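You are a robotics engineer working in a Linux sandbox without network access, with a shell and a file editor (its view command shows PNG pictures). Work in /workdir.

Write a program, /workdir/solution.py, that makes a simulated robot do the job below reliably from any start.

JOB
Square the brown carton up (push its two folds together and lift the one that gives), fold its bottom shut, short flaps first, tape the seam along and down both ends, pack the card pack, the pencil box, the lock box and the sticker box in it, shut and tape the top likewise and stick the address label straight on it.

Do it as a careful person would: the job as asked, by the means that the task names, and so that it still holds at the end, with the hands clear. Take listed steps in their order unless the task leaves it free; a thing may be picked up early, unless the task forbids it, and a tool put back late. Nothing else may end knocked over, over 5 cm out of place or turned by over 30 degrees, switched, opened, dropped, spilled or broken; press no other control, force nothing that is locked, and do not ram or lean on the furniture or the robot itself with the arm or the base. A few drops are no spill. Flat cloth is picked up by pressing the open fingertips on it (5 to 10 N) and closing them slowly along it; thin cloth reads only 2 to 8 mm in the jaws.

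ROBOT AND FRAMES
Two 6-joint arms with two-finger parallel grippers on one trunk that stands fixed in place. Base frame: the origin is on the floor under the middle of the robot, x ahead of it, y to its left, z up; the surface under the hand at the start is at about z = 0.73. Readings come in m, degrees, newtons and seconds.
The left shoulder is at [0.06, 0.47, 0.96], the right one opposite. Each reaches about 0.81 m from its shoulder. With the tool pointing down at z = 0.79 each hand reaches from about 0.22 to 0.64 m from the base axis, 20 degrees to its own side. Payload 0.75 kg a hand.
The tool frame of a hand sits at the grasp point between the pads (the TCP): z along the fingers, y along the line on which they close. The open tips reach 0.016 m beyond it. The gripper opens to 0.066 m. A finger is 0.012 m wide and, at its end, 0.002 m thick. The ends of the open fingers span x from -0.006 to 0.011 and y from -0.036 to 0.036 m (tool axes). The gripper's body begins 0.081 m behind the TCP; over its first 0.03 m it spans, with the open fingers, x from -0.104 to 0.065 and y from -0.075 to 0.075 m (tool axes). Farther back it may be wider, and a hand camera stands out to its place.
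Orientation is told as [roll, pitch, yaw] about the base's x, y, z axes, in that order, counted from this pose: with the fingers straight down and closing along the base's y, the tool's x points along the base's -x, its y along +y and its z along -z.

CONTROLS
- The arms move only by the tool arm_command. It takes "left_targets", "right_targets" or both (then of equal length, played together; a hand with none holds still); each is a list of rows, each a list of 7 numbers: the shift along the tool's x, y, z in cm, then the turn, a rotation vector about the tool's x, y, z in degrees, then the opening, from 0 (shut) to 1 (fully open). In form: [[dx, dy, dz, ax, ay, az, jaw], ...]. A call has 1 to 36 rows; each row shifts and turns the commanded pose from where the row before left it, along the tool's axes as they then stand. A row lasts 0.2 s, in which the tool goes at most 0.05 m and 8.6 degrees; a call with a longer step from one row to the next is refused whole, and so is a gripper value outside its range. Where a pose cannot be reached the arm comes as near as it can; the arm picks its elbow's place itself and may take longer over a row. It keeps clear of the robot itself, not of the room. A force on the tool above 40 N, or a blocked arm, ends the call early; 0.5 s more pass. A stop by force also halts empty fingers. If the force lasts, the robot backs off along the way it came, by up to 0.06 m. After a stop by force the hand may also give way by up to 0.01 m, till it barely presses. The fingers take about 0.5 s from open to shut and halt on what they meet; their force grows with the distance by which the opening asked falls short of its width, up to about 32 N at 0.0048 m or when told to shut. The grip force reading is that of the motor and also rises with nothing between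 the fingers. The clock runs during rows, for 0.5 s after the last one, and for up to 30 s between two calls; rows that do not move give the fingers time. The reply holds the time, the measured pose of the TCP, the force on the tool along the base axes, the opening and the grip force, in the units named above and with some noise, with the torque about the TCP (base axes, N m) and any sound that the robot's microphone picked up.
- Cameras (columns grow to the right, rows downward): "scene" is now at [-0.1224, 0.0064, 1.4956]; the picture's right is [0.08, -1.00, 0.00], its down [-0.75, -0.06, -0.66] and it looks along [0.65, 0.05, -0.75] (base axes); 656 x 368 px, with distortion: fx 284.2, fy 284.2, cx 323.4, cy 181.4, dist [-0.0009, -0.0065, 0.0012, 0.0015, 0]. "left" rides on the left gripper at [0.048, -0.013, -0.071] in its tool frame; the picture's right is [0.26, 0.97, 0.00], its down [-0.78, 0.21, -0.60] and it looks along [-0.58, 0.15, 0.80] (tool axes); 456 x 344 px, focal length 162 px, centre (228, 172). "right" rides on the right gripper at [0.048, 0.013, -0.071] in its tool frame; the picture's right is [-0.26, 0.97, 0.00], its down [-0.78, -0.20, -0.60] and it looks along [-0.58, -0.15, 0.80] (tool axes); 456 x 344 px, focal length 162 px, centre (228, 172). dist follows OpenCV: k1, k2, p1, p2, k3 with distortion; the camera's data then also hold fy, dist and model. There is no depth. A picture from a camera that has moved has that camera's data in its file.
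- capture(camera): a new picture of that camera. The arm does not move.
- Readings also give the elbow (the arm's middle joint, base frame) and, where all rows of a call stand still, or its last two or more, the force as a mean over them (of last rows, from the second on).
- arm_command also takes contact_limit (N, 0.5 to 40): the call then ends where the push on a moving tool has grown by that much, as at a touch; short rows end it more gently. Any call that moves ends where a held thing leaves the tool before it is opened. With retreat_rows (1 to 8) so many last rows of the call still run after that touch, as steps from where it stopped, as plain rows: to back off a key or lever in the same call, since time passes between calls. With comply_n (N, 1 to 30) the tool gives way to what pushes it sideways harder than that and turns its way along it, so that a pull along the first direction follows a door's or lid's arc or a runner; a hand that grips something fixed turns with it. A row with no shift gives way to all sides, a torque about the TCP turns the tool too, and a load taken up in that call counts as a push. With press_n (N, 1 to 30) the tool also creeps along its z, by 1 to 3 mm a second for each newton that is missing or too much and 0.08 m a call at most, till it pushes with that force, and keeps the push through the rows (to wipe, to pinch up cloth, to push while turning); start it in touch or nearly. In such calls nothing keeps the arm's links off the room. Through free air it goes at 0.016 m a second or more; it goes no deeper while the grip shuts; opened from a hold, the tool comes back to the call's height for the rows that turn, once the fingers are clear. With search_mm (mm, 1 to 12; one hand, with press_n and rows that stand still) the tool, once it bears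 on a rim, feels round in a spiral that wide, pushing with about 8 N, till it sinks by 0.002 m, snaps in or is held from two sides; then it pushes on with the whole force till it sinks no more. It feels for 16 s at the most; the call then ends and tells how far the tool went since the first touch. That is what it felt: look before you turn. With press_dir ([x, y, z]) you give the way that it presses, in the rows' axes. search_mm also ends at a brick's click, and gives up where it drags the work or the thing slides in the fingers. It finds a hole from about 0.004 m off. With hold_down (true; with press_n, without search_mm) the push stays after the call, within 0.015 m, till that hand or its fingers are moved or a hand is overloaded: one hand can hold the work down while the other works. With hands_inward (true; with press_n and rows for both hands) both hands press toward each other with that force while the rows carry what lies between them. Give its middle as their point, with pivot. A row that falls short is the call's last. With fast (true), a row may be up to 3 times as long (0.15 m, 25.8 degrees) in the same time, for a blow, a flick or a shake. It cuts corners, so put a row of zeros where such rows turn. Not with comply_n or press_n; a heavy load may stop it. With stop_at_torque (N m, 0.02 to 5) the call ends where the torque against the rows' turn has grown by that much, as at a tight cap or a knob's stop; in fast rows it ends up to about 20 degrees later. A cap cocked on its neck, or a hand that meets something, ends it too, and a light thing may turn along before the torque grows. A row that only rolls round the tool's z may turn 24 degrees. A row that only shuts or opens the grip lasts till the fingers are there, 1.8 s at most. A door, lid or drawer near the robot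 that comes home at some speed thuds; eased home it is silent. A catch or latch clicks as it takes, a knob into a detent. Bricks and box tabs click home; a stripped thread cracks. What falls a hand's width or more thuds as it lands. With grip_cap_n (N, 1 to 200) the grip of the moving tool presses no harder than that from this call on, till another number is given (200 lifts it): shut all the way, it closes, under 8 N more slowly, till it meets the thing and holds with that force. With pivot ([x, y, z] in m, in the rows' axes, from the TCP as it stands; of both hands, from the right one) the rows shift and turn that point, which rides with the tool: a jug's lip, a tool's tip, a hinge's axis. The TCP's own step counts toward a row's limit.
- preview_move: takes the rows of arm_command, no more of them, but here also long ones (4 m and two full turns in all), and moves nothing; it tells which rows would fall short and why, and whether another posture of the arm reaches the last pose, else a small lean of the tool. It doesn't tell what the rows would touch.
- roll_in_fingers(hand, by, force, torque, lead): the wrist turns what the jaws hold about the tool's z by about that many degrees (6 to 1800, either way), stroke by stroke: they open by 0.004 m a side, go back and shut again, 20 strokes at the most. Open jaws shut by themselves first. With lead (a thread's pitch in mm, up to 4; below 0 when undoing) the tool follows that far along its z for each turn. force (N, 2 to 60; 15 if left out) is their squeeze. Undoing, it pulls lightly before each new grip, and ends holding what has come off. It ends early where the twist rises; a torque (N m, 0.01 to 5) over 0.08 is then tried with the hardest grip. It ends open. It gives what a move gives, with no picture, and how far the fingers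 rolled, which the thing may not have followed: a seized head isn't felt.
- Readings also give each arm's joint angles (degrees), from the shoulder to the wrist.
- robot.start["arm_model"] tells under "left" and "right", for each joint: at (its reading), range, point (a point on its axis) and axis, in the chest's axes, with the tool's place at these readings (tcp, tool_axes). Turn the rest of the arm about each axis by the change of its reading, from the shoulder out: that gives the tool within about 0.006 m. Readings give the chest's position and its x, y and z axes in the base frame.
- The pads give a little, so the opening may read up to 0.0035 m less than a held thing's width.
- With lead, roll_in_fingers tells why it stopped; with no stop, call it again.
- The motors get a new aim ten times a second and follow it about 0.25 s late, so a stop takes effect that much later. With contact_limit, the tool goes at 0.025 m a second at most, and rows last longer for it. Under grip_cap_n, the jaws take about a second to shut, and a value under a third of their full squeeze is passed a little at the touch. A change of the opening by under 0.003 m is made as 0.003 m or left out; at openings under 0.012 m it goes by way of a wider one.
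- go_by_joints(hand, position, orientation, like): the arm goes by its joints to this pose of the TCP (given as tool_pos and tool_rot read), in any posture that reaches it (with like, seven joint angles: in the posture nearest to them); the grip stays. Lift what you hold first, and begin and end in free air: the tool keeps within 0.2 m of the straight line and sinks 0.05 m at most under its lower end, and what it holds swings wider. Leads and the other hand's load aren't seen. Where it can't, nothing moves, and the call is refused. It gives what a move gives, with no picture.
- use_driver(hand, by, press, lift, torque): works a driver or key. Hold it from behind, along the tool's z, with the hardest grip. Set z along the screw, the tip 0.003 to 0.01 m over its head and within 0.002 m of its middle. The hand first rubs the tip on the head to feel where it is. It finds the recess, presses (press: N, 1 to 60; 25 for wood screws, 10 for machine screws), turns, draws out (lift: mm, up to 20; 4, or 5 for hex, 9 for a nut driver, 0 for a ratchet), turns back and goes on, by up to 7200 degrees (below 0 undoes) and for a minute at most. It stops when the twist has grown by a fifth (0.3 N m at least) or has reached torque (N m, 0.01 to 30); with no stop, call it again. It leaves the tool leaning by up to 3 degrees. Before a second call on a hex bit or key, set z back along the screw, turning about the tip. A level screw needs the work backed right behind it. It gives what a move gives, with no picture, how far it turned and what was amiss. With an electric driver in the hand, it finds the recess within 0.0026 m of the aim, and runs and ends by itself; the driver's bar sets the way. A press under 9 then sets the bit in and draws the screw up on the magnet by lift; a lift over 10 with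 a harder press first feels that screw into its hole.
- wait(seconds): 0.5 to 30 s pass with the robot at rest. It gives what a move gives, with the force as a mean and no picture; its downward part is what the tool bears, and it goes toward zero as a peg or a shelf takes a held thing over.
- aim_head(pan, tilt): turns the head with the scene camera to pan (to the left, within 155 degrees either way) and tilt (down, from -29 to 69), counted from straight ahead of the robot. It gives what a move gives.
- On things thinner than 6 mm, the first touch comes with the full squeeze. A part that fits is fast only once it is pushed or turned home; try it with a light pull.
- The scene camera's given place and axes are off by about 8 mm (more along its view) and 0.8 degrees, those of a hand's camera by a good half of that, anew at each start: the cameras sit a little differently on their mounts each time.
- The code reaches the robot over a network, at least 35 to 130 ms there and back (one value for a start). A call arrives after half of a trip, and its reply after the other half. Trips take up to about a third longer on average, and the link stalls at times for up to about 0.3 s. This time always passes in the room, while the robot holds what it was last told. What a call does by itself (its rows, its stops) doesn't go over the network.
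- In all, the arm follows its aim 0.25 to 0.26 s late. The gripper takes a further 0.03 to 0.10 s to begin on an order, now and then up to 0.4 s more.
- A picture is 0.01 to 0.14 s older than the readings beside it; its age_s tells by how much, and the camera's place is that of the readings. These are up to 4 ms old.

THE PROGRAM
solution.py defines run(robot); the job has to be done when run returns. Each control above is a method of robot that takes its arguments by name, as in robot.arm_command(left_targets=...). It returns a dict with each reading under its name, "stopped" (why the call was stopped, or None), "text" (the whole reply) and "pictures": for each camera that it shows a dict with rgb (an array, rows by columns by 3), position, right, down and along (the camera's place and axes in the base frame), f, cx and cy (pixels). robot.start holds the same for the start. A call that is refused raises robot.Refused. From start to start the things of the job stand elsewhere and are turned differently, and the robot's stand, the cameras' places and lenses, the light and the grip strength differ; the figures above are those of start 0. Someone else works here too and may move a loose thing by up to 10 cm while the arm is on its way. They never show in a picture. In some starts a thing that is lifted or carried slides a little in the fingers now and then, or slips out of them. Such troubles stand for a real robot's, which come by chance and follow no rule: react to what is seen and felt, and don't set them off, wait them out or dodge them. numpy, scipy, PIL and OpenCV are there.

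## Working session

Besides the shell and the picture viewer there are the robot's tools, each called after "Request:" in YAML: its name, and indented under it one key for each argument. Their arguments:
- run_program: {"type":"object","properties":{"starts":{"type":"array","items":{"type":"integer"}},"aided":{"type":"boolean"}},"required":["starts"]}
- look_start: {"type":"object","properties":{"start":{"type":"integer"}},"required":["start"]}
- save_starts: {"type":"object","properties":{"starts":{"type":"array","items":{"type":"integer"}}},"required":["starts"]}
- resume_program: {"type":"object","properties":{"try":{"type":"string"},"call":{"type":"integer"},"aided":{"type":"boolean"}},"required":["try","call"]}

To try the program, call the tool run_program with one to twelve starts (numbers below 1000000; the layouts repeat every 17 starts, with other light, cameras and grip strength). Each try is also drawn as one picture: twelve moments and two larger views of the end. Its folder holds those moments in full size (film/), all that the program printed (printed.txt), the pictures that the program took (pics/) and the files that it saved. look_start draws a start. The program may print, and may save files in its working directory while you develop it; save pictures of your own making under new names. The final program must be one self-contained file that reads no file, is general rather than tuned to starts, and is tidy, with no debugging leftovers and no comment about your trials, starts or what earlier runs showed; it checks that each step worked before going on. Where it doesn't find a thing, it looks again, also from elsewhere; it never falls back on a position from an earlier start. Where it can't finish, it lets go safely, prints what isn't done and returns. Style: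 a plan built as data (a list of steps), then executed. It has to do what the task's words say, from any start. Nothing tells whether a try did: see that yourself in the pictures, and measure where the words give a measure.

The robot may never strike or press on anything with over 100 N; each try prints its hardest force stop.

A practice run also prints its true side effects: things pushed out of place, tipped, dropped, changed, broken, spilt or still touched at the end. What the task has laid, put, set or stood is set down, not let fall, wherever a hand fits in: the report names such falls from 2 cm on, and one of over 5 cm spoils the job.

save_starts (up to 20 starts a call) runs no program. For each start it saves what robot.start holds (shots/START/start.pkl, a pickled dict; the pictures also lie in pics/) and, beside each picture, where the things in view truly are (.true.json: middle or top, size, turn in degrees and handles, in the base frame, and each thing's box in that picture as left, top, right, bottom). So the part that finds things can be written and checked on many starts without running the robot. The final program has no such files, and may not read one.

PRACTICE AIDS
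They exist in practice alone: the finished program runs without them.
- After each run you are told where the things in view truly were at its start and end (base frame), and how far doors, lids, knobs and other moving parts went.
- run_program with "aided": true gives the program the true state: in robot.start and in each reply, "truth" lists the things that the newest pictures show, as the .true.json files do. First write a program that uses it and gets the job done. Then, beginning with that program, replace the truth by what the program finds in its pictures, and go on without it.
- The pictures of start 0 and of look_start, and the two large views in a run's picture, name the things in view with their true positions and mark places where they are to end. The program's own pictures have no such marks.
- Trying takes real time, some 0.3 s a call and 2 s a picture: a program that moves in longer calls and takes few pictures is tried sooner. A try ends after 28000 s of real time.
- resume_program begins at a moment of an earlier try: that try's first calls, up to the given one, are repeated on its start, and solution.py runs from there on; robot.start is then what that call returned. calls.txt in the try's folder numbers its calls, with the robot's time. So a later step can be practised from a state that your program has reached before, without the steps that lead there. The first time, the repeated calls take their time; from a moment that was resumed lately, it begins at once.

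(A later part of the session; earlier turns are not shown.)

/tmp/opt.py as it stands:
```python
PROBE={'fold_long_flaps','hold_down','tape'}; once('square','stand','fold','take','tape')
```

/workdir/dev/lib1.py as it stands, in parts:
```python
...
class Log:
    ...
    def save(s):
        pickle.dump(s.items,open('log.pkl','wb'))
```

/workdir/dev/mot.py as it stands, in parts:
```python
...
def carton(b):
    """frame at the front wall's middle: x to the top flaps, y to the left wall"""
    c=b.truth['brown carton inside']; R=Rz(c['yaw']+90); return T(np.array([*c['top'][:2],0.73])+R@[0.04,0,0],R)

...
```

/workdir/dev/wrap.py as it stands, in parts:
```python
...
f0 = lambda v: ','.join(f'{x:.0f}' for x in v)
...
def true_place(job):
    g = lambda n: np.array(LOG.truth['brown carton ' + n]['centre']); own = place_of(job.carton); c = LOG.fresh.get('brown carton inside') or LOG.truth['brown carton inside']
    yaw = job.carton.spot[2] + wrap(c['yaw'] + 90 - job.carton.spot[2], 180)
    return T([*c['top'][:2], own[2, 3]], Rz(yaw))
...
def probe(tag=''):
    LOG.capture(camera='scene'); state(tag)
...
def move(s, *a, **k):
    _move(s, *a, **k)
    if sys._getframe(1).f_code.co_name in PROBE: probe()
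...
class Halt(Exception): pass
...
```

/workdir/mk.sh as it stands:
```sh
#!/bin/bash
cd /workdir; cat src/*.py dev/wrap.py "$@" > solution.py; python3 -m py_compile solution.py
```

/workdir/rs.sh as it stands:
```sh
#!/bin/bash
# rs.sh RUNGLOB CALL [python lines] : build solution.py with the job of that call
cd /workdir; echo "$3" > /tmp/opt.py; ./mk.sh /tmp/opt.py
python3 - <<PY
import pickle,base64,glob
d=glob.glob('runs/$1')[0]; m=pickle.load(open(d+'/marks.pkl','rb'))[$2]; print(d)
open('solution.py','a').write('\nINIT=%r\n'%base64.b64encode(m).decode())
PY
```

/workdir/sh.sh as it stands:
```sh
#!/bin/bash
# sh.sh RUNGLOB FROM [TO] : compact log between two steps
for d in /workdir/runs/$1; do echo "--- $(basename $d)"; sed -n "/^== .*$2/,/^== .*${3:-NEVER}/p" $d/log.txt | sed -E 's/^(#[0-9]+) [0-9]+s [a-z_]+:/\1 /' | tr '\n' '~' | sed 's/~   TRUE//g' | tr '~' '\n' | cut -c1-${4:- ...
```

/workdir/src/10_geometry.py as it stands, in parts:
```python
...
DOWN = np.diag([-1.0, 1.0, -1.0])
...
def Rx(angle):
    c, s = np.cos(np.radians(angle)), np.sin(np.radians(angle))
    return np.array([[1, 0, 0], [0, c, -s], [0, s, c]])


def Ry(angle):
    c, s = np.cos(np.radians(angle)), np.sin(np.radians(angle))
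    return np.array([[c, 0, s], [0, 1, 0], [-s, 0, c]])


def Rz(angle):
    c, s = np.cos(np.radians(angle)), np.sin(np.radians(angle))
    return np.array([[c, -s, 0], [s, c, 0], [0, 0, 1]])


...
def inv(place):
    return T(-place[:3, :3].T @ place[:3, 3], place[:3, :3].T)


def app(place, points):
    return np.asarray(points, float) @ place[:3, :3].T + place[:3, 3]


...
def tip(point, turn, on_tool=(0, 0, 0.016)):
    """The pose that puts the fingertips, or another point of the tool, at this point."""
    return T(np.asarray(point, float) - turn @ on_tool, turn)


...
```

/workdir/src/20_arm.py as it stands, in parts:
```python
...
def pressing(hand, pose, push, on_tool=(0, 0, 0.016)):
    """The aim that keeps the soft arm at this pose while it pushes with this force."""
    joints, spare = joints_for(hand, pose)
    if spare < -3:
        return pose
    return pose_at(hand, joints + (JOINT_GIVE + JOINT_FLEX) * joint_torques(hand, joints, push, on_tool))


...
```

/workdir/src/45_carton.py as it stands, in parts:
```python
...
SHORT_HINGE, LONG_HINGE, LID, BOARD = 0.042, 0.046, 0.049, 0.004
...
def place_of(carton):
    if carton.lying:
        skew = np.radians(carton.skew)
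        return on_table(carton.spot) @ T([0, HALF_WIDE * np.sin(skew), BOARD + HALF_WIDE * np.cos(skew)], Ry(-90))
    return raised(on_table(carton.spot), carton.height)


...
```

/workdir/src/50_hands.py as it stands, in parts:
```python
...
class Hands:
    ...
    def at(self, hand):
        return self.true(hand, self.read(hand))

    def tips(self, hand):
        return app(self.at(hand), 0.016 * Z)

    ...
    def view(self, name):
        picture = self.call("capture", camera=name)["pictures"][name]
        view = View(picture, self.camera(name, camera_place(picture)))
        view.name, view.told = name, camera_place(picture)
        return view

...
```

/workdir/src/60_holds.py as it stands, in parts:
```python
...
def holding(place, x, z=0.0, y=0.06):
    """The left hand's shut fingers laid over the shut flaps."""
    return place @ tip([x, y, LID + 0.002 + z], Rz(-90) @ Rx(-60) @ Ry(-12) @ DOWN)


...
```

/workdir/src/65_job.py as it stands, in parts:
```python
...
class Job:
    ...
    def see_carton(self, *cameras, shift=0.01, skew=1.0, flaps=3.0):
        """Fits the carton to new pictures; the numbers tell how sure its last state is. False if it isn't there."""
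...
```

```bash
cd /workdir && ls runs/086*/ runs/086*/film runs/086*/pics | head -60
```

```text
runs/086_start14/:
calls.txt
film
film.png
log.pkl
log.txt
marks.pkl
pics
printed.txt
solution.py

runs/086_start14/film:
00_211s.png
01_211s.png
02_220s.png
03_222s.png
04_237s.png
05_247s.png
06_262s.png
07_268s.png
08_269s.png
09_271s.png
10_274s.png
11_274s.png

runs/086_start14/pics:
151_scene.json
151_scene.png
153_scene.json
153_scene.png
156_scene.json
156_scene.png
158_scene.json
158_scene.png
166_scene.json
166_scene.png
171_scene.json
171_scene.png
179_scene.json
179_scene.png
181_scene.json
181_scene.png
183_scene.json
183_scene.png
185_scene.json
185_scene.png
187_scene.json
187_scene.png
188_right.json
188_right.png
189_scene.json
189_scene.png
```

```bash
cd /workdir && python3 -c "
from PIL import Image
import glob
fs=['179','181','183','185']
ims=[Image.open(f'runs/086_start14/pics/{f}_scene.png').crop((200,40,460,260)).resize((780,660),Image.LANCZOS) for f in fs]
W=Image.new('RGB',(1560,1320))
for i,m in enumerate(ims): W.paste(m,((i%2)*780,(i//2)*660))
W.save('v/a.png')"; cat runs/086_start14/calls.txt | tail -22 | cut -c1-150
```

```text
140 238.4 s arm_command
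141 242.2 s arm_command
142 244.5 s arm_command
143 246.7 s arm_command
144 246.7 s capture
145 250.0 s arm_command
146 251.5 s arm_command
147 256.1 s arm_command
148 258.5 s arm_command
149 262.3 s arm_command
150 264.4 s arm_command
151 264.5 s capture
152 267.5 s arm_command
153 267.5 s capture
154 269.1 s arm_command
155 269.2 s capture
156 270.9 s arm_command
157 271.0 s capture
158 273.6 s arm_command
159 273.7 s capture
160 273.8 s capture
161 274.0 s capture
```

View /workdir/v/a.png

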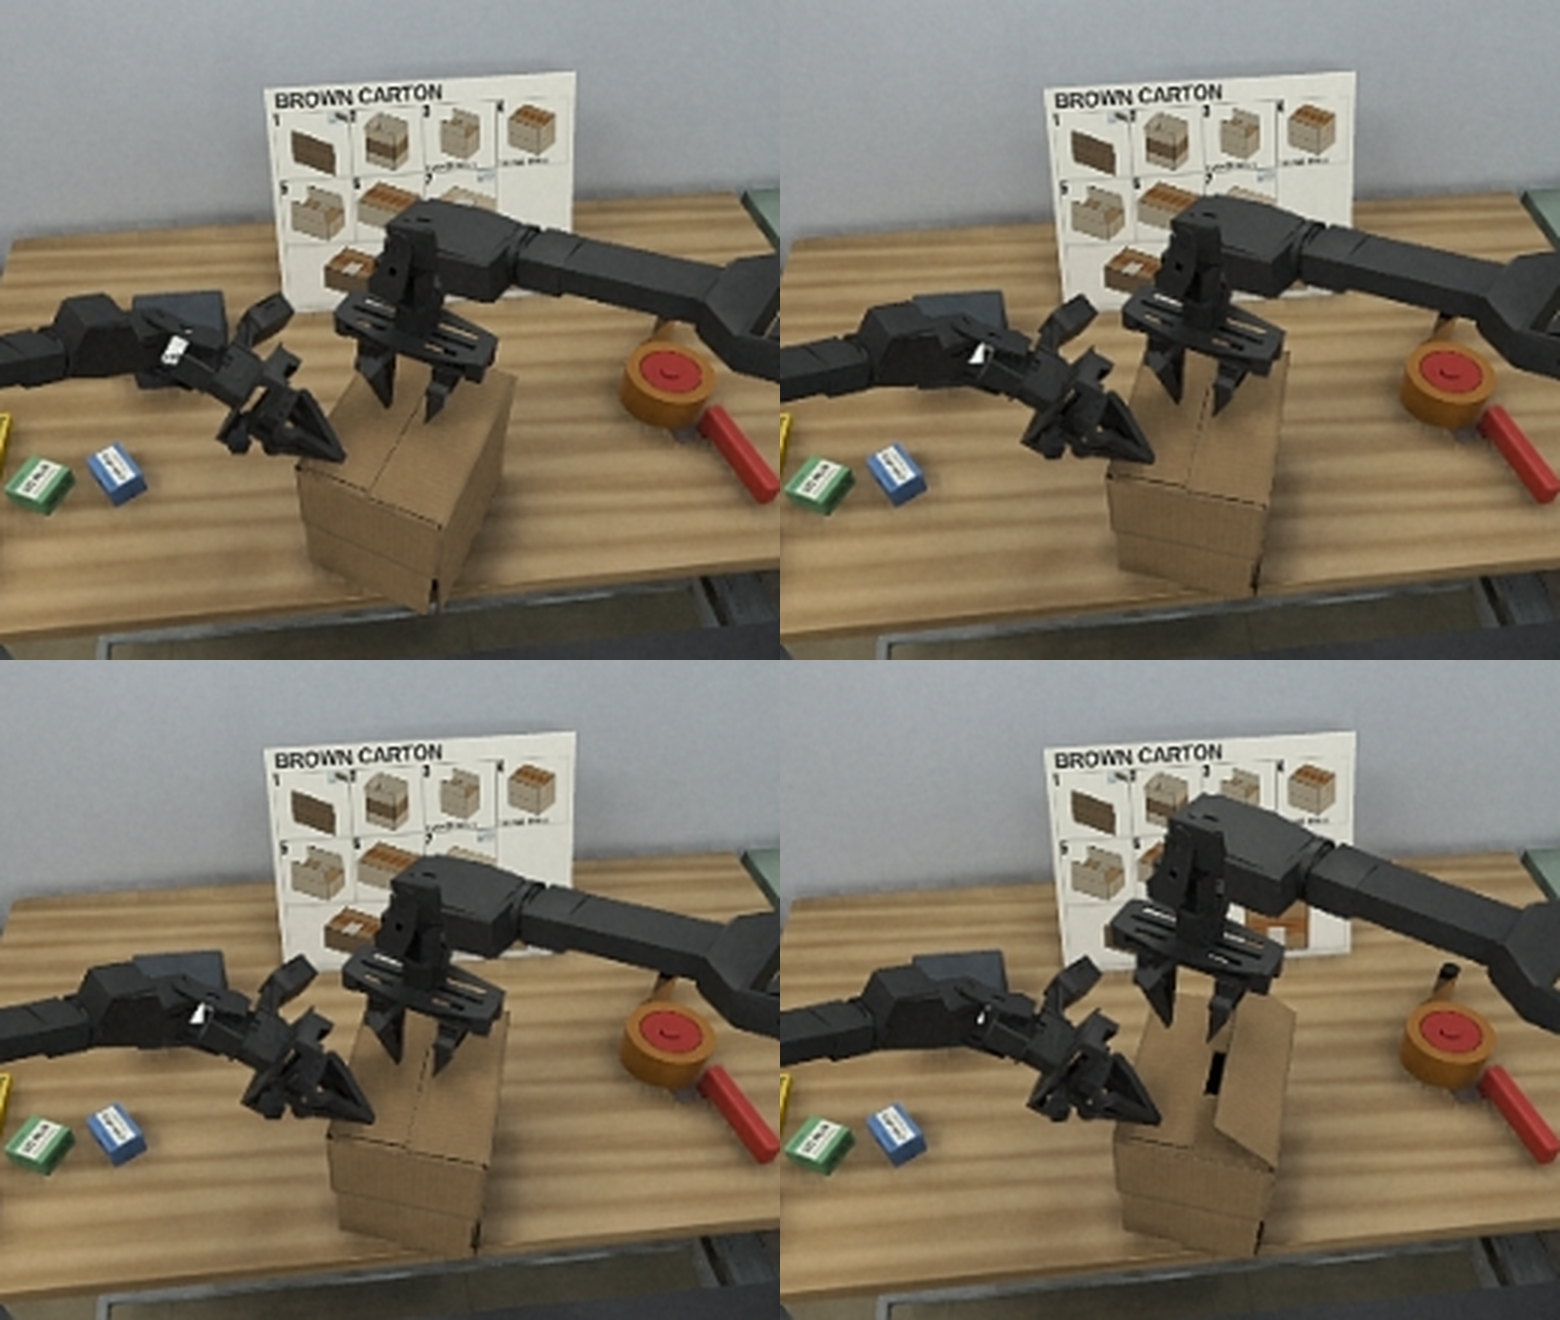

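```bash
cd /workdir && cat > dev/b1.py <<'E'
PROBE={'fold_long_flaps','hold_down'}
def hold_down(job, x):
    hands, place = job.hands, place_of(job.carton)
    job.see_carton(); print('seen', job.carton.spot, 'tips', app(inv(place_of(job.carton)), hands.tips("left")), app(inv(true_place(job)), hands.tips("left")))
    here = app(inv(place), hands.tips("left"))
    for z in (0, .012, .024, .04):
        hands.move({"left": holding(place, here[0], z, here[1])}, step=0.012); hands.view('left')
    raise Halt()
E
./rs.sh 083_start14 125 "$(cat dev/b1.py)"
```

```text
runs/083_start14
```

Request:
resume_program:
  try: "083_start14"
  call: 125
  aided: true

```text
start 14: the program ran to its end; ended at 269 s after 39 calls; force stops 0; side effects: parcel back bottom is still touched; parcel front bottom is still touched; picture: runs/087_start14/film.png
truly, at the start (base frame, m): card pack middle [0.382, 0.125, 0.742], turned -87.0 degrees; brown carton inside top [0.447, -0.075, 0.808], turned -90.0 degrees; pencil box middle [0.55, 0.074, 0.739], turned -6.0 degrees; lock box middle [0.482, 0.229, 0.746], turned 33.0 degrees; sticker box middle [0.477, 0.318, 0.744], turned -27.0 degrees; address label middle [0.63, 0.16, 0.806], turned -90.0 degrees; brown carton front bottom flap middle [0.403, -0.075, 0.732], turned to 0.0 degrees (shut 90.0, open 0.0); brown carton left bottom flap middle [0.407, -0.045, 0.738], turned to 0.0 degrees (shut 90.0, open 0.0); brown carton back bottom flap middle [0.403, -0.225, 0.741], turned to 0.0 degrees (shut 90.0, open 0.0); brown carton left wall middle [0.487, -0.045, 0.738], turned to 2.0 degrees (shut 90.0, open 0.0); brown carton back wall middle [0.487, -0.225, 0.741], turned to 178.0 degrees (shut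 90.0, open 0.0); brown carton left top flap middle [0.567, -0.045, 0.738], turned to 0.0 degrees (shut 90.0, open 0.0); brown carton front top flap middle [0.571, -0.075, 0.732], turned to 0.0 degrees (shut 90.0, open 0.0); brown carton back top flap middle [0.571, -0.225, 0.741], turned to 0.0 degrees (shut 90.0, open 0.0)
truly, at the end (base frame, m): brown carton middle [0.361, -0.169, 0.852], turned -30.0 degrees; card pack middle [0.388, 0.396, 0.742], turned -179.0 degrees; brown carton inside top [0.4, -0.103, 0.892], turned -30.0 degrees; pencil box middle [0.546, 0.396, 0.739], turned -179.0 degrees; lock box middle [0.482, 0.229, 0.746], turned 33.0 degrees; sticker box middle [0.477, 0.318, 0.744], turned -27.0 degrees; address label middle [0.63, 0.16, 0.806], turned -90.0 degrees; brown carton back bottom flap middle [0.425, -0.072, 0.898], turned to 90.0 degrees (shut 90.0, open 0.0); brown carton front bottom flap middle [0.381, -0.136, 0.898], turned to 90.0 degrees (shut 90.0, open 0.0); brown carton left bottom flap middle [0.343, -0.071, 0.895], turned to 89.7 degrees (shut 90.0, open 0.0); brown carton right bottom flap middle [0.463, -0.138, 0.894], turned to 89.7 degrees (shut 90.0, open 0.0); brown carton left wall middle [0.311, -0.05, 0.853], turned to 87.6 degrees (shut 90.0, open 0.0); brown carton back wall middle [0.444, -0.039, 0.852], turned to 92.4 degrees (shut 90.0, open 0.0); brown carton left top flap middle [0.31, -0.05, 0.773], turned to -0.6 degrees (shut 90.0, open 0.0); brown carton back top flap middle [0.442, -0.043, 0.768], turned to 6.0 degrees (shut 90.0, open 0.0); brown carton front top flap middle [0.36, -0.17, 0.768], turned to -2.7 degrees (shut 90.0, open 0.0)
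truly, parts that move: brown carton front bottom flap turns from 90 (shut) to 0 (open) degrees: 0 at the start, -0.4 to 90.3 on the way, 90 at the end; brown carton left bottom flap turns from 90 (shut) to 0 (open) degrees: 0 at the start, 0 to 111.2 on the way, 89.7 at the end; brown carton back bottom flap turns from 90 (shut) to 0 (open) degrees: 0 at the start, -1.9 to 90.3 on the way, 90 at the end; brown carton left wall turns from 90 (shut) to 0 (open) degrees: 2 at the start, 2 to 88.1 on the way, 87.6 at the end; brown carton back wall turns from 90 (shut) to 0 (open) degrees: 178 at the start, 91.9 to 178 on the way, 92.4 at the end; brown carton left top flap turns from 90 (shut) to 0 (open) degrees: 0 at the start, -0.6 to 0 on the way, -0.6 at the end; brown carton front top flap turns from 90 (shut) to 0 (open) degrees: 0 at the start, -2.7 to 6.2 on the way, -2.7 at the end; brown carton back top flap turns from 90 (shut) to 0 (open) degrees: 0 at the start, -1.5 to 6.7 on the way, 6 at the end
```

```bash
cd /workdir && ./sh.sh '087*' 'long flaps' NEVER 200 | tail -8; ls runs/087*/pics | tail -18
```

```text
#149 swing_flaps r 401,-118,922 e 2,2,12 F -6,-4,17 g 35.0 | l 364,-26,907 e -1,-9,36 F -5,9,27 g 0.0 | 
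#150 move r 408,-107,916 e 2,4,19 F -6,-7,16 g 40.7 |   BBF=90 BTF=5 FBF=90 LBF=90 LW=87 RBF=90 at 402,-108,851 yaw 60
seen [ 0.403 -0.111 58.502] tips [0.038 0.076 0.047] [0.037 0.069 0.047]
#153 move l 364,-25,907 e 1,1,-4 F 5,-2,-1 g 0.0 |   BBF=90 BTF=6 FBF=90 LBF=90 LW=87 RBF=90 at 403,-108,851 yaw 60
#156 move l 365,-24,907 e 1,2,-16 F 2,-3,-9 g 0.0 |   BBF=90 BTF=6 FBF=90 LBF=90 LW=87 RBF=90 at 403,-106,851 yaw 60
#159 move l 365,-23,907 e 1,3,-28 F 4,-4,-16 g 0.0 |   BBF=90 BTF=7 FBF=90 LBF=90 LW=88 RBF=90 at 403,-106,851 yaw 60
#162 move l 365,-22,909 e 1,4,-42 F 6,-7,-19 g 0.0 |   BBF=90 BTF=6 FBF=90 LBF=90 LW=88 RBF=90 at 403,-104,852 yaw 60
real 118
180_scene.json
180_scene.png
182_scene.json
182_scene.png
183_left.json
183_left.png
185_scene.json
185_scene.png
186_left.json
186_left.png
188_scene.json
188_scene.png
189_left.json
189_left.png
191_scene.json
191_scene.png
192_left.json
192_left.png
```

```bash
cd /workdir && python3 -c "
from PIL import Image
W=Image.new('RGB',(1600,700))
W.paste(Image.open('runs/087_start14/pics/192_left.png').resize((912,688),Image.LANCZOS),(0,0))
W.paste(Image.open('runs/087_start14/pics/191_scene.png').crop((270,130,370,230)).resize((688,688),Image.LANCZOS),(912,0))
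W.save('v/a.png')"
```

```text
(no output)
```

View /workdir/v/a.png

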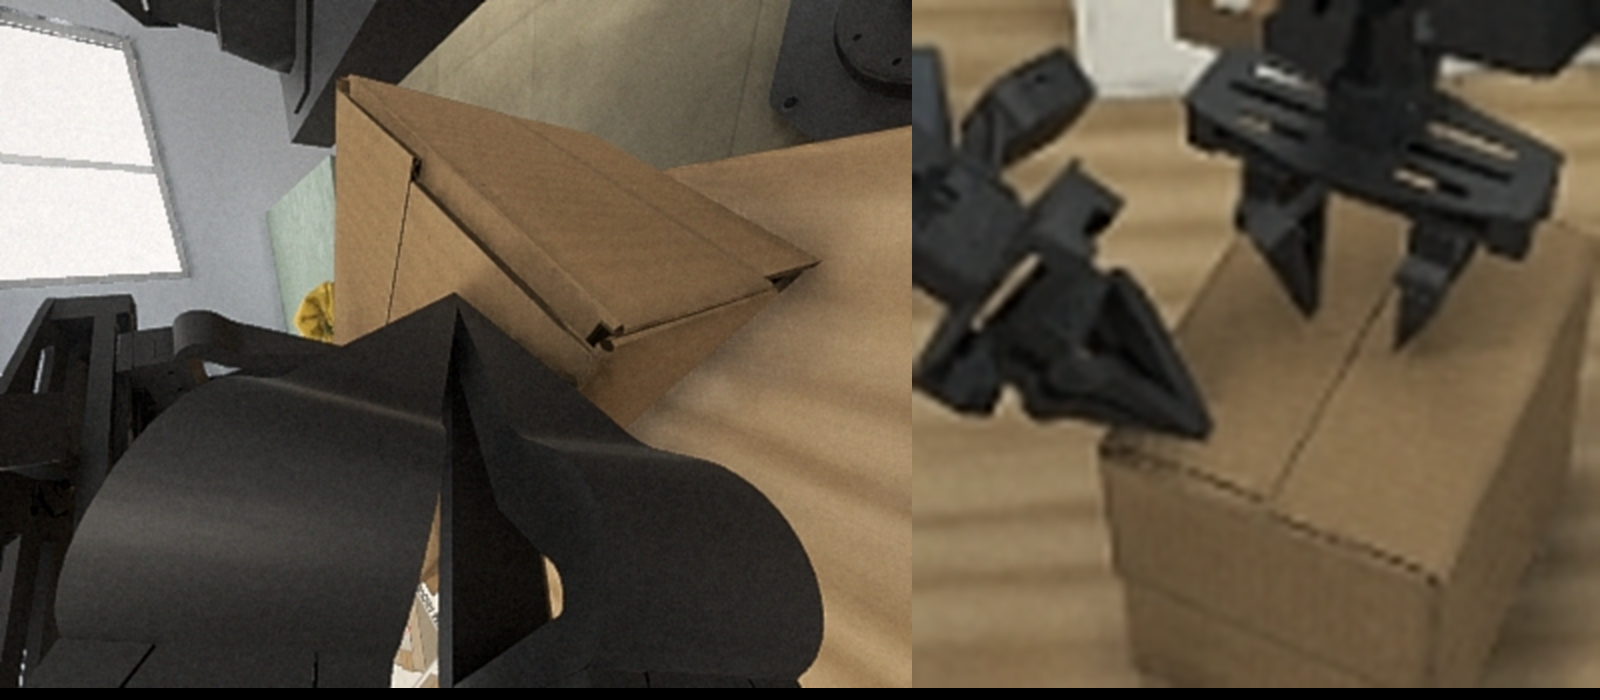

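```bash
cd /workdir && cat > dev/b1.py <<'E'
HOLD_DOWN=7
def holding(place, x, z=0.0, y=0.06, lean=60):
    return place @ tip([x, y, LID + 0.002 + z], Rz(-90) @ Rx(-lean) @ Ry(-12) @ DOWN)
def hold_down(job, x):
    hands = job.hands
    job.see_carton(); place=place_of(job.carton); rel=lambda: f0(app(inv(true_place(job)), hands.tips("left"))*1e4)
    print('seen', job.carton.spot, 'tips', rel())
    here = app(inv(place), hands.tips("left"))
    hands.move({"left": holding(place, here[0], .024, here[1])}, step=0.012); print(rel())
    for lean,force in ((70,8),(70,12),(70,16),(70,20),(60,8),(60,12),(60,16),(60,20)):
        hands.move({"left": holding(place, .03, .02,lean=lean)}, step=0.012); print('up',rel())
        if hands.at('left')[2,3]-hands.aim['left'][2,3]<-.012: break
        hands.move({"left": [holding(place, .03, lean=lean), pressing('left',holding(place, .03, lean=lean),-force*Z)]}, step=0.01, hold=5); print(lean,force,rel())
    raise Halt()
E
./rs.sh 083_start14 125 "$(cat dev/b1.py)"
```

```text
runs/083_start14
```

Request:
resume_program:
  try: "083_start14"
  call: 125
  aided: true

```text
start 14: the program ran to its end; ended at 289 s after 33 calls; force stops 0; side effects: parcel back bottom is still touched; parcel front bottom is still touched; picture: runs/088_start14/film.png
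truly, at the start (base frame, m): card pack middle [0.382, 0.125, 0.742], turned -87.0 degrees; brown carton inside top [0.447, -0.075, 0.808], turned -90.0 degrees; pencil box middle [0.55, 0.074, 0.739], turned -6.0 degrees; lock box middle [0.482, 0.229, 0.746], turned 33.0 degrees; sticker box middle [0.477, 0.318, 0.744], turned -27.0 degrees; address label middle [0.63, 0.16, 0.806], turned -90.0 degrees; brown carton front bottom flap middle [0.403, -0.075, 0.732], turned to 0.0 degrees (shut 90.0, open 0.0); brown carton left bottom flap middle [0.407, -0.045, 0.738], turned to 0.0 degrees (shut 90.0, open 0.0); brown carton back bottom flap middle [0.403, -0.225, 0.741], turned to 0.0 degrees (shut 90.0, open 0.0); brown carton left wall middle [0.487, -0.045, 0.738], turned to 2.0 degrees (shut 90.0, open 0.0); brown carton back wall middle [0.487, -0.225, 0.741], turned to 178.0 degrees (shut 90.0, open 0.0); brown carton left top flap middle [0.567, -0.045, 0.738], turned to 0.0 degrees (shut 90.0, open 0.0); brown carton front top flap middle [0.571, -0.075, 0.732], turned to 0.0 degrees (shut 90.0, open 0.0); brown carton back top flap middle [0.571, -0.225, 0.741], turned to 0.0 degrees (shut 90.0, open 0.0)
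truly, at the end (base frame, m): brown carton middle [0.386, -0.173, 0.851], turned -24.0 degrees; card pack middle [0.388, 0.396, 0.742], turned -179.0 degrees; brown carton inside top [0.416, -0.103, 0.891], turned -24.0 degrees; pencil box middle [0.546, 0.396, 0.739], turned -179.0 degrees; lock box middle [0.482, 0.229, 0.746], turned 33.0 degrees; sticker box middle [0.477, 0.318, 0.744], turned -27.0 degrees; address label middle [0.63, 0.16, 0.806], turned -90.0 degrees; brown carton front bottom flap middle [0.401, -0.138, 0.897], turned to 90.3 degrees (shut 90.0, open 0.0); brown carton left bottom flap middle [0.356, -0.078, 0.893], turned to 90.0 degrees (shut 90.0, open 0.0); brown carton back bottom flap middle [0.438, -0.07, 0.897], turned to 90.3 degrees (shut 90.0, open 0.0); brown carton right bottom flap middle [0.483, -0.13, 0.893], turned to 90.0 degrees (shut 90.0, open 0.0); brown carton left wall middle [0.321, -0.061, 0.851], turned to 87.5 degrees (shut 90.0, open 0.0); brown carton back wall middle [0.453, -0.035, 0.851], turned to 92.5 degrees (shut 90.0, open 0.0); brown carton right wall middle [0.517, -0.147, 0.851], turned to 87.5 degrees (shut 90.0, open 0.0); brown carton left top flap middle [0.321, -0.061, 0.771], turned to -0.6 degrees (shut 90.0, open 0.0); brown carton back top flap middle [0.451, -0.039, 0.768], turned to 6.7 degrees (shut 90.0, open 0.0)
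truly, parts that move: brown carton front bottom flap turns from 90 (shut) to 0 (open) degrees: 0 at the start, 0 to 90.3 on the way, 90.3 at the end; brown carton left bottom flap turns from 90 (shut) to 0 (open) degrees: 0 at the start, 0 to 111.2 on the way, 90 at the end; brown carton back bottom flap turns from 90 (shut) to 0 (open) degrees: 0 at the start, -1.9 to 90.3 on the way, 90.3 at the end; brown carton left wall turns from 90 (shut) to 0 (open) degrees: 2 at the start, 2 to 88.1 on the way, 87.5 at the end; brown carton back wall turns from 90 (shut) to 0 (open) degrees: 178 at the start, 91.9 to 178 on the way, 92.5 at the end; brown carton left top flap turns from 90 (shut) to 0 (open) degrees: 0 at the start, -0.6 to 0 on the way, -0.6 at the end; brown carton front top flap turns from 90 (shut) to 0 (open) degrees: 0 at the start, -3 to 8.2 on the way, -2.5 at the end; brown carton back top flap turns from 90 (shut) to 0 (open) degrees: 0 at the start, -2.8 to 7.3 on the way, 6.7 at the end
```

```bash
cd /workdir && ./sh.sh '088*' 'long flaps' NEVER 200 | tail -n +12
```

```text
#135 move r 428,-134,1025 e -0,2,-4 F 0,1,-3 g 19.8 | 
#136 swing_flaps l 342,-24,946 e 3,-0,5 F -1,9,3 g 2.9 | 
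#137 swing_flaps l 345,-26,947 e 11,1,18 F 5,-1,11 g 39.4 | 
#138 swing_flaps l 345,-28,926 e 8,-3,17 F 2,-0,14 g 38.5 | 
#139 move l 361,-32,908 e -9,-10,18 F -9,6,11 g 0.0 | 
#140 travel r 364,-173,1022 e 0,0,-3 F 5,4,2 g 45.8 | 
#141 move r 367,-171,970 e 1,-1,0 F 1,0,3 g 45.8 | 
#142 grip r 366,-174,968 e 1,-4,-3 F -2,-5,2 g 4.8 | 
#143 swing_flaps r 393,-143,968 e 7,-8,3 F 1,-4,7 g 31.5 | l 371,-30,908 e 11,-2,17 F -0,4,9 g 0.0 | 
#144 swing_flaps r 406,-118,923 e 7,2,12 F 2,-0,14 g 33.4 | l 373,-29,908 e 4,-6,17 F -2,0,9 g 0.0 | 
#145 move r 413,-108,916 e 7,3,19 F -2,-3,15 g 40.3 | 
seen [ 0.419 -0.109 64.173] tips 368,691,479
#147 move l 369,-30,929 e -2,-1,-6 F 6,-5,-2 g 0.0 | 
353,703,691
#148 move l 382,-40,928 e 1,0,-0 F -5,5,2 g 0.0 | 
up 296,538,705
#149 move l 382,-41,909 e 5,-6,25 F 2,-2,17 g 0.0 | 
70 8 285,539,517
#150 move l 382,-41,921 e 0,-0,-7 F 0,-1,-4 g 0.0 | 
up 289,541,638
#151 move l 383,-41,909 e 9,-9,37 F 3,-3,22 g 0.0 | 
70 12 283,529,517
#152 move l 383,-41,922 e 2,-0,-7 F 1,-2,-3 g 0.0 | 
up 285,522,642
#153 move l 384,-41,909 e 13,-12,49 F 6,-6,28 g 0.0 | 
70 16 289,521,514
#154 move l 383,-40,921 e 2,1,-8 F 0,-0,-3 g 0.0 | 
up 289,536,634
#155 move l 383,-40,909 e 16,-14,61 F 2,-3,33 g 0.0 | 
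70 20 292,536,514
#156 move l 381,-43,925 e -0,-1,-6 F -0,2,-4 g 0.0 | 
up 264,547,647
#157 move l 378,-42,907 e 1,-6,20 F 1,-2,13 g 0.0 | 
60 8 268,564,470
#158 move l 378,-42,907 e -3,0,-24 F 2,-2,-13 g 0.0 | 
up 273,565,468
real 138
```

```bash
cd /workdir && cat > dev/b1.py <<'E'
def holding(place, x, z=0.0, y=0.06, lean=72):
    return place @ tip([x, y, LID + 0.003 + z], Rz(-90) @ Rx(-lean) @ Ry(-12) @ DOWN)
def hold_down(job, x):
    hands = job.hands
    job.see_carton(); place=place_of(job.carton); rel=lambda: f0(app(inv(true_place(job)), hands.tips("left"))*1e4)
    print('seen', job.carton.spot, 'tips', rel())
    here = app(inv(place), hands.tips("left"))
    hands.move({"left": holding(place, here[0], .024, here[1])}, step=0.012); print(rel())
    for lean,force in ((78,8),(78,16),(74,8),(74,16),(70,8),(70,16),(67,8),(67,16)):
        hands.move({"left": holding(place, -.016, .022,lean=lean)}, step=0.012); print('up',rel())
        if hands.at('left')[2,3]-hands.aim['left'][2,3]<-.014: break
        hands.move({"left": [holding(place, -.016, lean=lean), pressing('left',holding(place, -.016, lean=lean),-force*Z)]}, step=0.01, hold=5); probe(); print(lean,force,rel(), np.degrees(np.arccos(-hands.at('left')[2,2])).round(1))
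    raise Halt()
E
./rs.sh 083_start14 125 "$(cat dev/b1.py)"
```

```text
runs/083_start14
```

Request:
resume_program:
  try: "083_start14"
  call: 125
  aided: true

```text
start 14: the program ran to its end; ended at 306 s after 46 calls; force stops 0; side effects: parcel back bottom is still touched; parcel front bottom is still touched; picture: runs/089_start14/film.png
truly, at the start (base frame, m): card pack middle [0.382, 0.125, 0.742], turned -87.0 degrees; brown carton inside top [0.447, -0.075, 0.808], turned -90.0 degrees; pencil box middle [0.55, 0.074, 0.739], turned -6.0 degrees; lock box middle [0.482, 0.229, 0.746], turned 33.0 degrees; sticker box middle [0.477, 0.318, 0.744], turned -27.0 degrees; address label middle [0.63, 0.16, 0.806], turned -90.0 degrees; brown carton front bottom flap middle [0.403, -0.075, 0.732], turned to 0.0 degrees (shut 90.0, open 0.0); brown carton left bottom flap middle [0.407, -0.045, 0.738], turned to 0.0 degrees (shut 90.0, open 0.0); brown carton back bottom flap middle [0.403, -0.225, 0.741], turned to 0.0 degrees (shut 90.0, open 0.0); brown carton left wall middle [0.487, -0.045, 0.738], turned to 2.0 degrees (shut 90.0, open 0.0); brown carton back wall middle [0.487, -0.225, 0.741], turned to 178.0 degrees (shut 90.0, open 0.0); brown carton left top flap middle [0.567, -0.045, 0.738], turned to 0.0 degrees (shut 90.0, open 0.0); brown carton front top flap middle [0.571, -0.075, 0.732], turned to 0.0 degrees (shut 90.0, open 0.0); brown carton back top flap middle [0.571, -0.225, 0.741], turned to 0.0 degrees (shut 90.0, open 0.0)
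truly, at the end (base frame, m): brown carton middle [0.363, -0.171, 0.851], turned -31.0 degrees; card pack middle [0.388, 0.396, 0.742], turned -179.0 degrees; brown carton inside top [0.402, -0.105, 0.891], turned -31.0 degrees; pencil box middle [0.546, 0.396, 0.739], turned -179.0 degrees; lock box middle [0.482, 0.229, 0.746], turned 33.0 degrees; sticker box middle [0.477, 0.318, 0.744], turned -27.0 degrees; address label middle [0.63, 0.16, 0.806], turned -90.0 degrees; brown carton left bottom flap middle [0.345, -0.073, 0.893], turned to 90.0 degrees (shut 90.0, open 0.0); brown carton back bottom flap middle [0.428, -0.075, 0.896], turned to 90.4 degrees (shut 90.0, open 0.0); brown carton front bottom flap middle [0.383, -0.138, 0.897], turned to 90.2 degrees (shut 90.0, open 0.0); brown carton right bottom flap middle [0.465, -0.141, 0.893], turned to 90.0 degrees (shut 90.0, open 0.0); brown carton left wall middle [0.313, -0.052, 0.851], turned to 87.4 degrees (shut 90.0, open 0.0); brown carton back wall middle [0.447, -0.043, 0.851], turned to 92.6 degrees (shut 90.0, open 0.0); brown carton right wall middle [0.497, -0.162, 0.851], turned to 87.4 degrees (shut 90.0, open 0.0); brown carton left top flap middle [0.313, -0.052, 0.771], turned to -0.6 degrees (shut 90.0, open 0.0); brown carton back top flap middle [0.444, -0.047, 0.767], turned to 8.1 degrees (shut 90.0, open 0.0)
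truly, parts that move: brown carton front bottom flap turns from 90 (shut) to 0 (open) degrees: 0 at the start, 0 to 90.3 on the way, 90.2 at the end; brown carton left bottom flap turns from 90 (shut) to 0 (open) degrees: 0 at the start, 0 to 111.2 on the way, 90 at the end; brown carton back bottom flap turns from 90 (shut) to 0 (open) degrees: 0 at the start, -1.8 to 90.4 on the way, 90.4 at the end; brown carton left wall turns from 90 (shut) to 0 (open) degrees: 2 at the start, 2 to 88.1 on the way, 87.4 at the end; brown carton back wall turns from 90 (shut) to 0 (open) degrees: 178 at the start, 91.9 to 178 on the way, 92.6 at the end; brown carton left top flap turns from 90 (shut) to 0 (open) degrees: 0 at the start, -0.6 to 0 on the way, -0.6 at the end; brown carton front top flap turns from 90 (shut) to 0 (open) degrees: 0 at the start, -2.4 to 5.7 on the way, -2.4 at the end; brown carton back top flap turns from 90 (shut) to 0 (open) degrees: 0 at the start, -1.4 to 8.3 on the way, 8.1 at the end
```

```bash
cd /workdir && ./sh.sh '089*' 'long flaps' NEVER 200 | tail -n +14
```

```text
#137 swing_flaps l 343,-28,944 e 8,-0,14 F 5,-3,9 g 38.9 | 
#138 swing_flaps l 345,-29,925 e 8,-3,17 F 2,-0,14 g 38.1 | 
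#139 move l 360,-30,909 e -4,-14,41 F -6,3,25 g 0.0 | 
#140 travel r 364,-173,1023 e 0,0,-2 F 5,5,1 g 45.8 | 
#141 move r 367,-171,971 e 2,-1,0 F 0,0,3 g 45.8 | 
#142 grip r 366,-173,968 e 0,-3,-3 F -0,-2,7 g 5.7 | 
#143 swing_flaps r 386,-142,963 e 0,-6,-2 F -1,-5,4 g 33.0 | l 363,-26,909 e 8,-4,40 F -8,13,28 g 0.0 | 
#144 swing_flaps r 402,-119,922 e 3,2,12 F -4,-3,16 g 35.2 | l 366,-24,908 e 1,-7,40 F -9,12,30 g 0.0 | 
#145 move r 409,-108,916 e 3,3,19 F -6,-7,16 g 40.7 | 
seen [ 0.404 -0.112 57.185] tips 382,716,510
#147 move l 363,-24,926 e -1,-1,-7 F 6,-5,-3 g 0.0 | 
356,727,693
#148 move l 353,-75,929 e 3,3,-0 F -4,10,3 g 0.0 | 
up -144,546,735
#149 move l 358,-75,915 e 13,-3,33 F -0,5,21 g 0.0 |   BBF=90 BTF=6 FBF=90 LBF=90 LW=87 RBF=90 at 404,-109,851 yaw 59
78 8 -105,501,595 79.0
#151 move l 357,-75,919 e 7,3,-10 F 2,1,-5 g 0.0 | 
up -124,516,641
#152 move l 359,-76,915 e 20,-9,58 F 7,-2,32 g 0.0 |   BBF=90 BTF=7 FBF=90 LBF=90 LW=87 RBF=90 at 404,-108,851 yaw 59
78 16 -100,491,594 78.9
#154 move l 353,-77,921 e 3,2,-9 F 1,1,-4 g 0.0 | 
up -153,540,651
#155 move l 357,-76,912 e 12,-3,30 F 4,-0,18 g 0.0 |   BBF=90 BTF=7 FBF=90 LBF=90 LW=87 RBF=90 at 404,-108,851 yaw 59
74 8 -126,505,558 74.8
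#157 move l 354,-77,923 e 4,1,-8 F 4,-2,-3 g 0.0 | 
up -155,533,662
#158 move l 358,-76,912 e 18,-10,55 F 5,-3,29 g 0.0 |   BBF=90 BTF=8 FBF=90 LBF=90 LW=87 RBF=90 at 405,-107,851 yaw 59
74 16 -121,500,554 74.6
#160 move l 351,-79,923 e 1,-0,-8 F -0,-1,-5 g 0.0 | 
up -189,544,658
#161 move l 354,-76,909 e 9,-4,25 F 4,0,17 g 0.0 |   BBF=90 BTF=7 FBF=90 LBF=90 LW=87 RBF=90 at 404,-108,851 yaw 59
70 8 -140,533,514 70.3
#163 move l 350,-80,923 e 1,-1,-8 F -0,1,-4 g 0.0 | 
up -189,549,658
#164 move l 355,-76,909 e 15,-11,51 F 6,-4,28 g 0.0 |   BBF=90 BTF=8 FBF=90 LBF=90 LW=87 RBF=90 at 405,-107,851 yaw 59
70 16 -144,517,514 70.4
#166 move l 348,-80,924 e -1,-1,-8 F 1,-0,-4 g 0.0 | 
up -214,570,663
#167 move l 353,-77,907 e 7,-4,23 F 2,0,15 g 0.0 |   BBF=90 BTF=8 FBF=90 LBF=90 LW=87 RBF=90 at 405,-107,851 yaw 59
67 8 -149,540,486 67.1
#169 move l 347,-81,926 e -2,-2,-7 F 1,-1,-4 g 0.0 | 
up -216,565,673
#170 move l 353,-76,907 e 12,-11,48 F 0,2,26 g 0.0 |   BBF=90 BTF=8 FBF=90 LBF=90 LW=87 RBF=90 at 405,-107,851 yaw 59
67 16 -152,540,482 66.9
real 181
```

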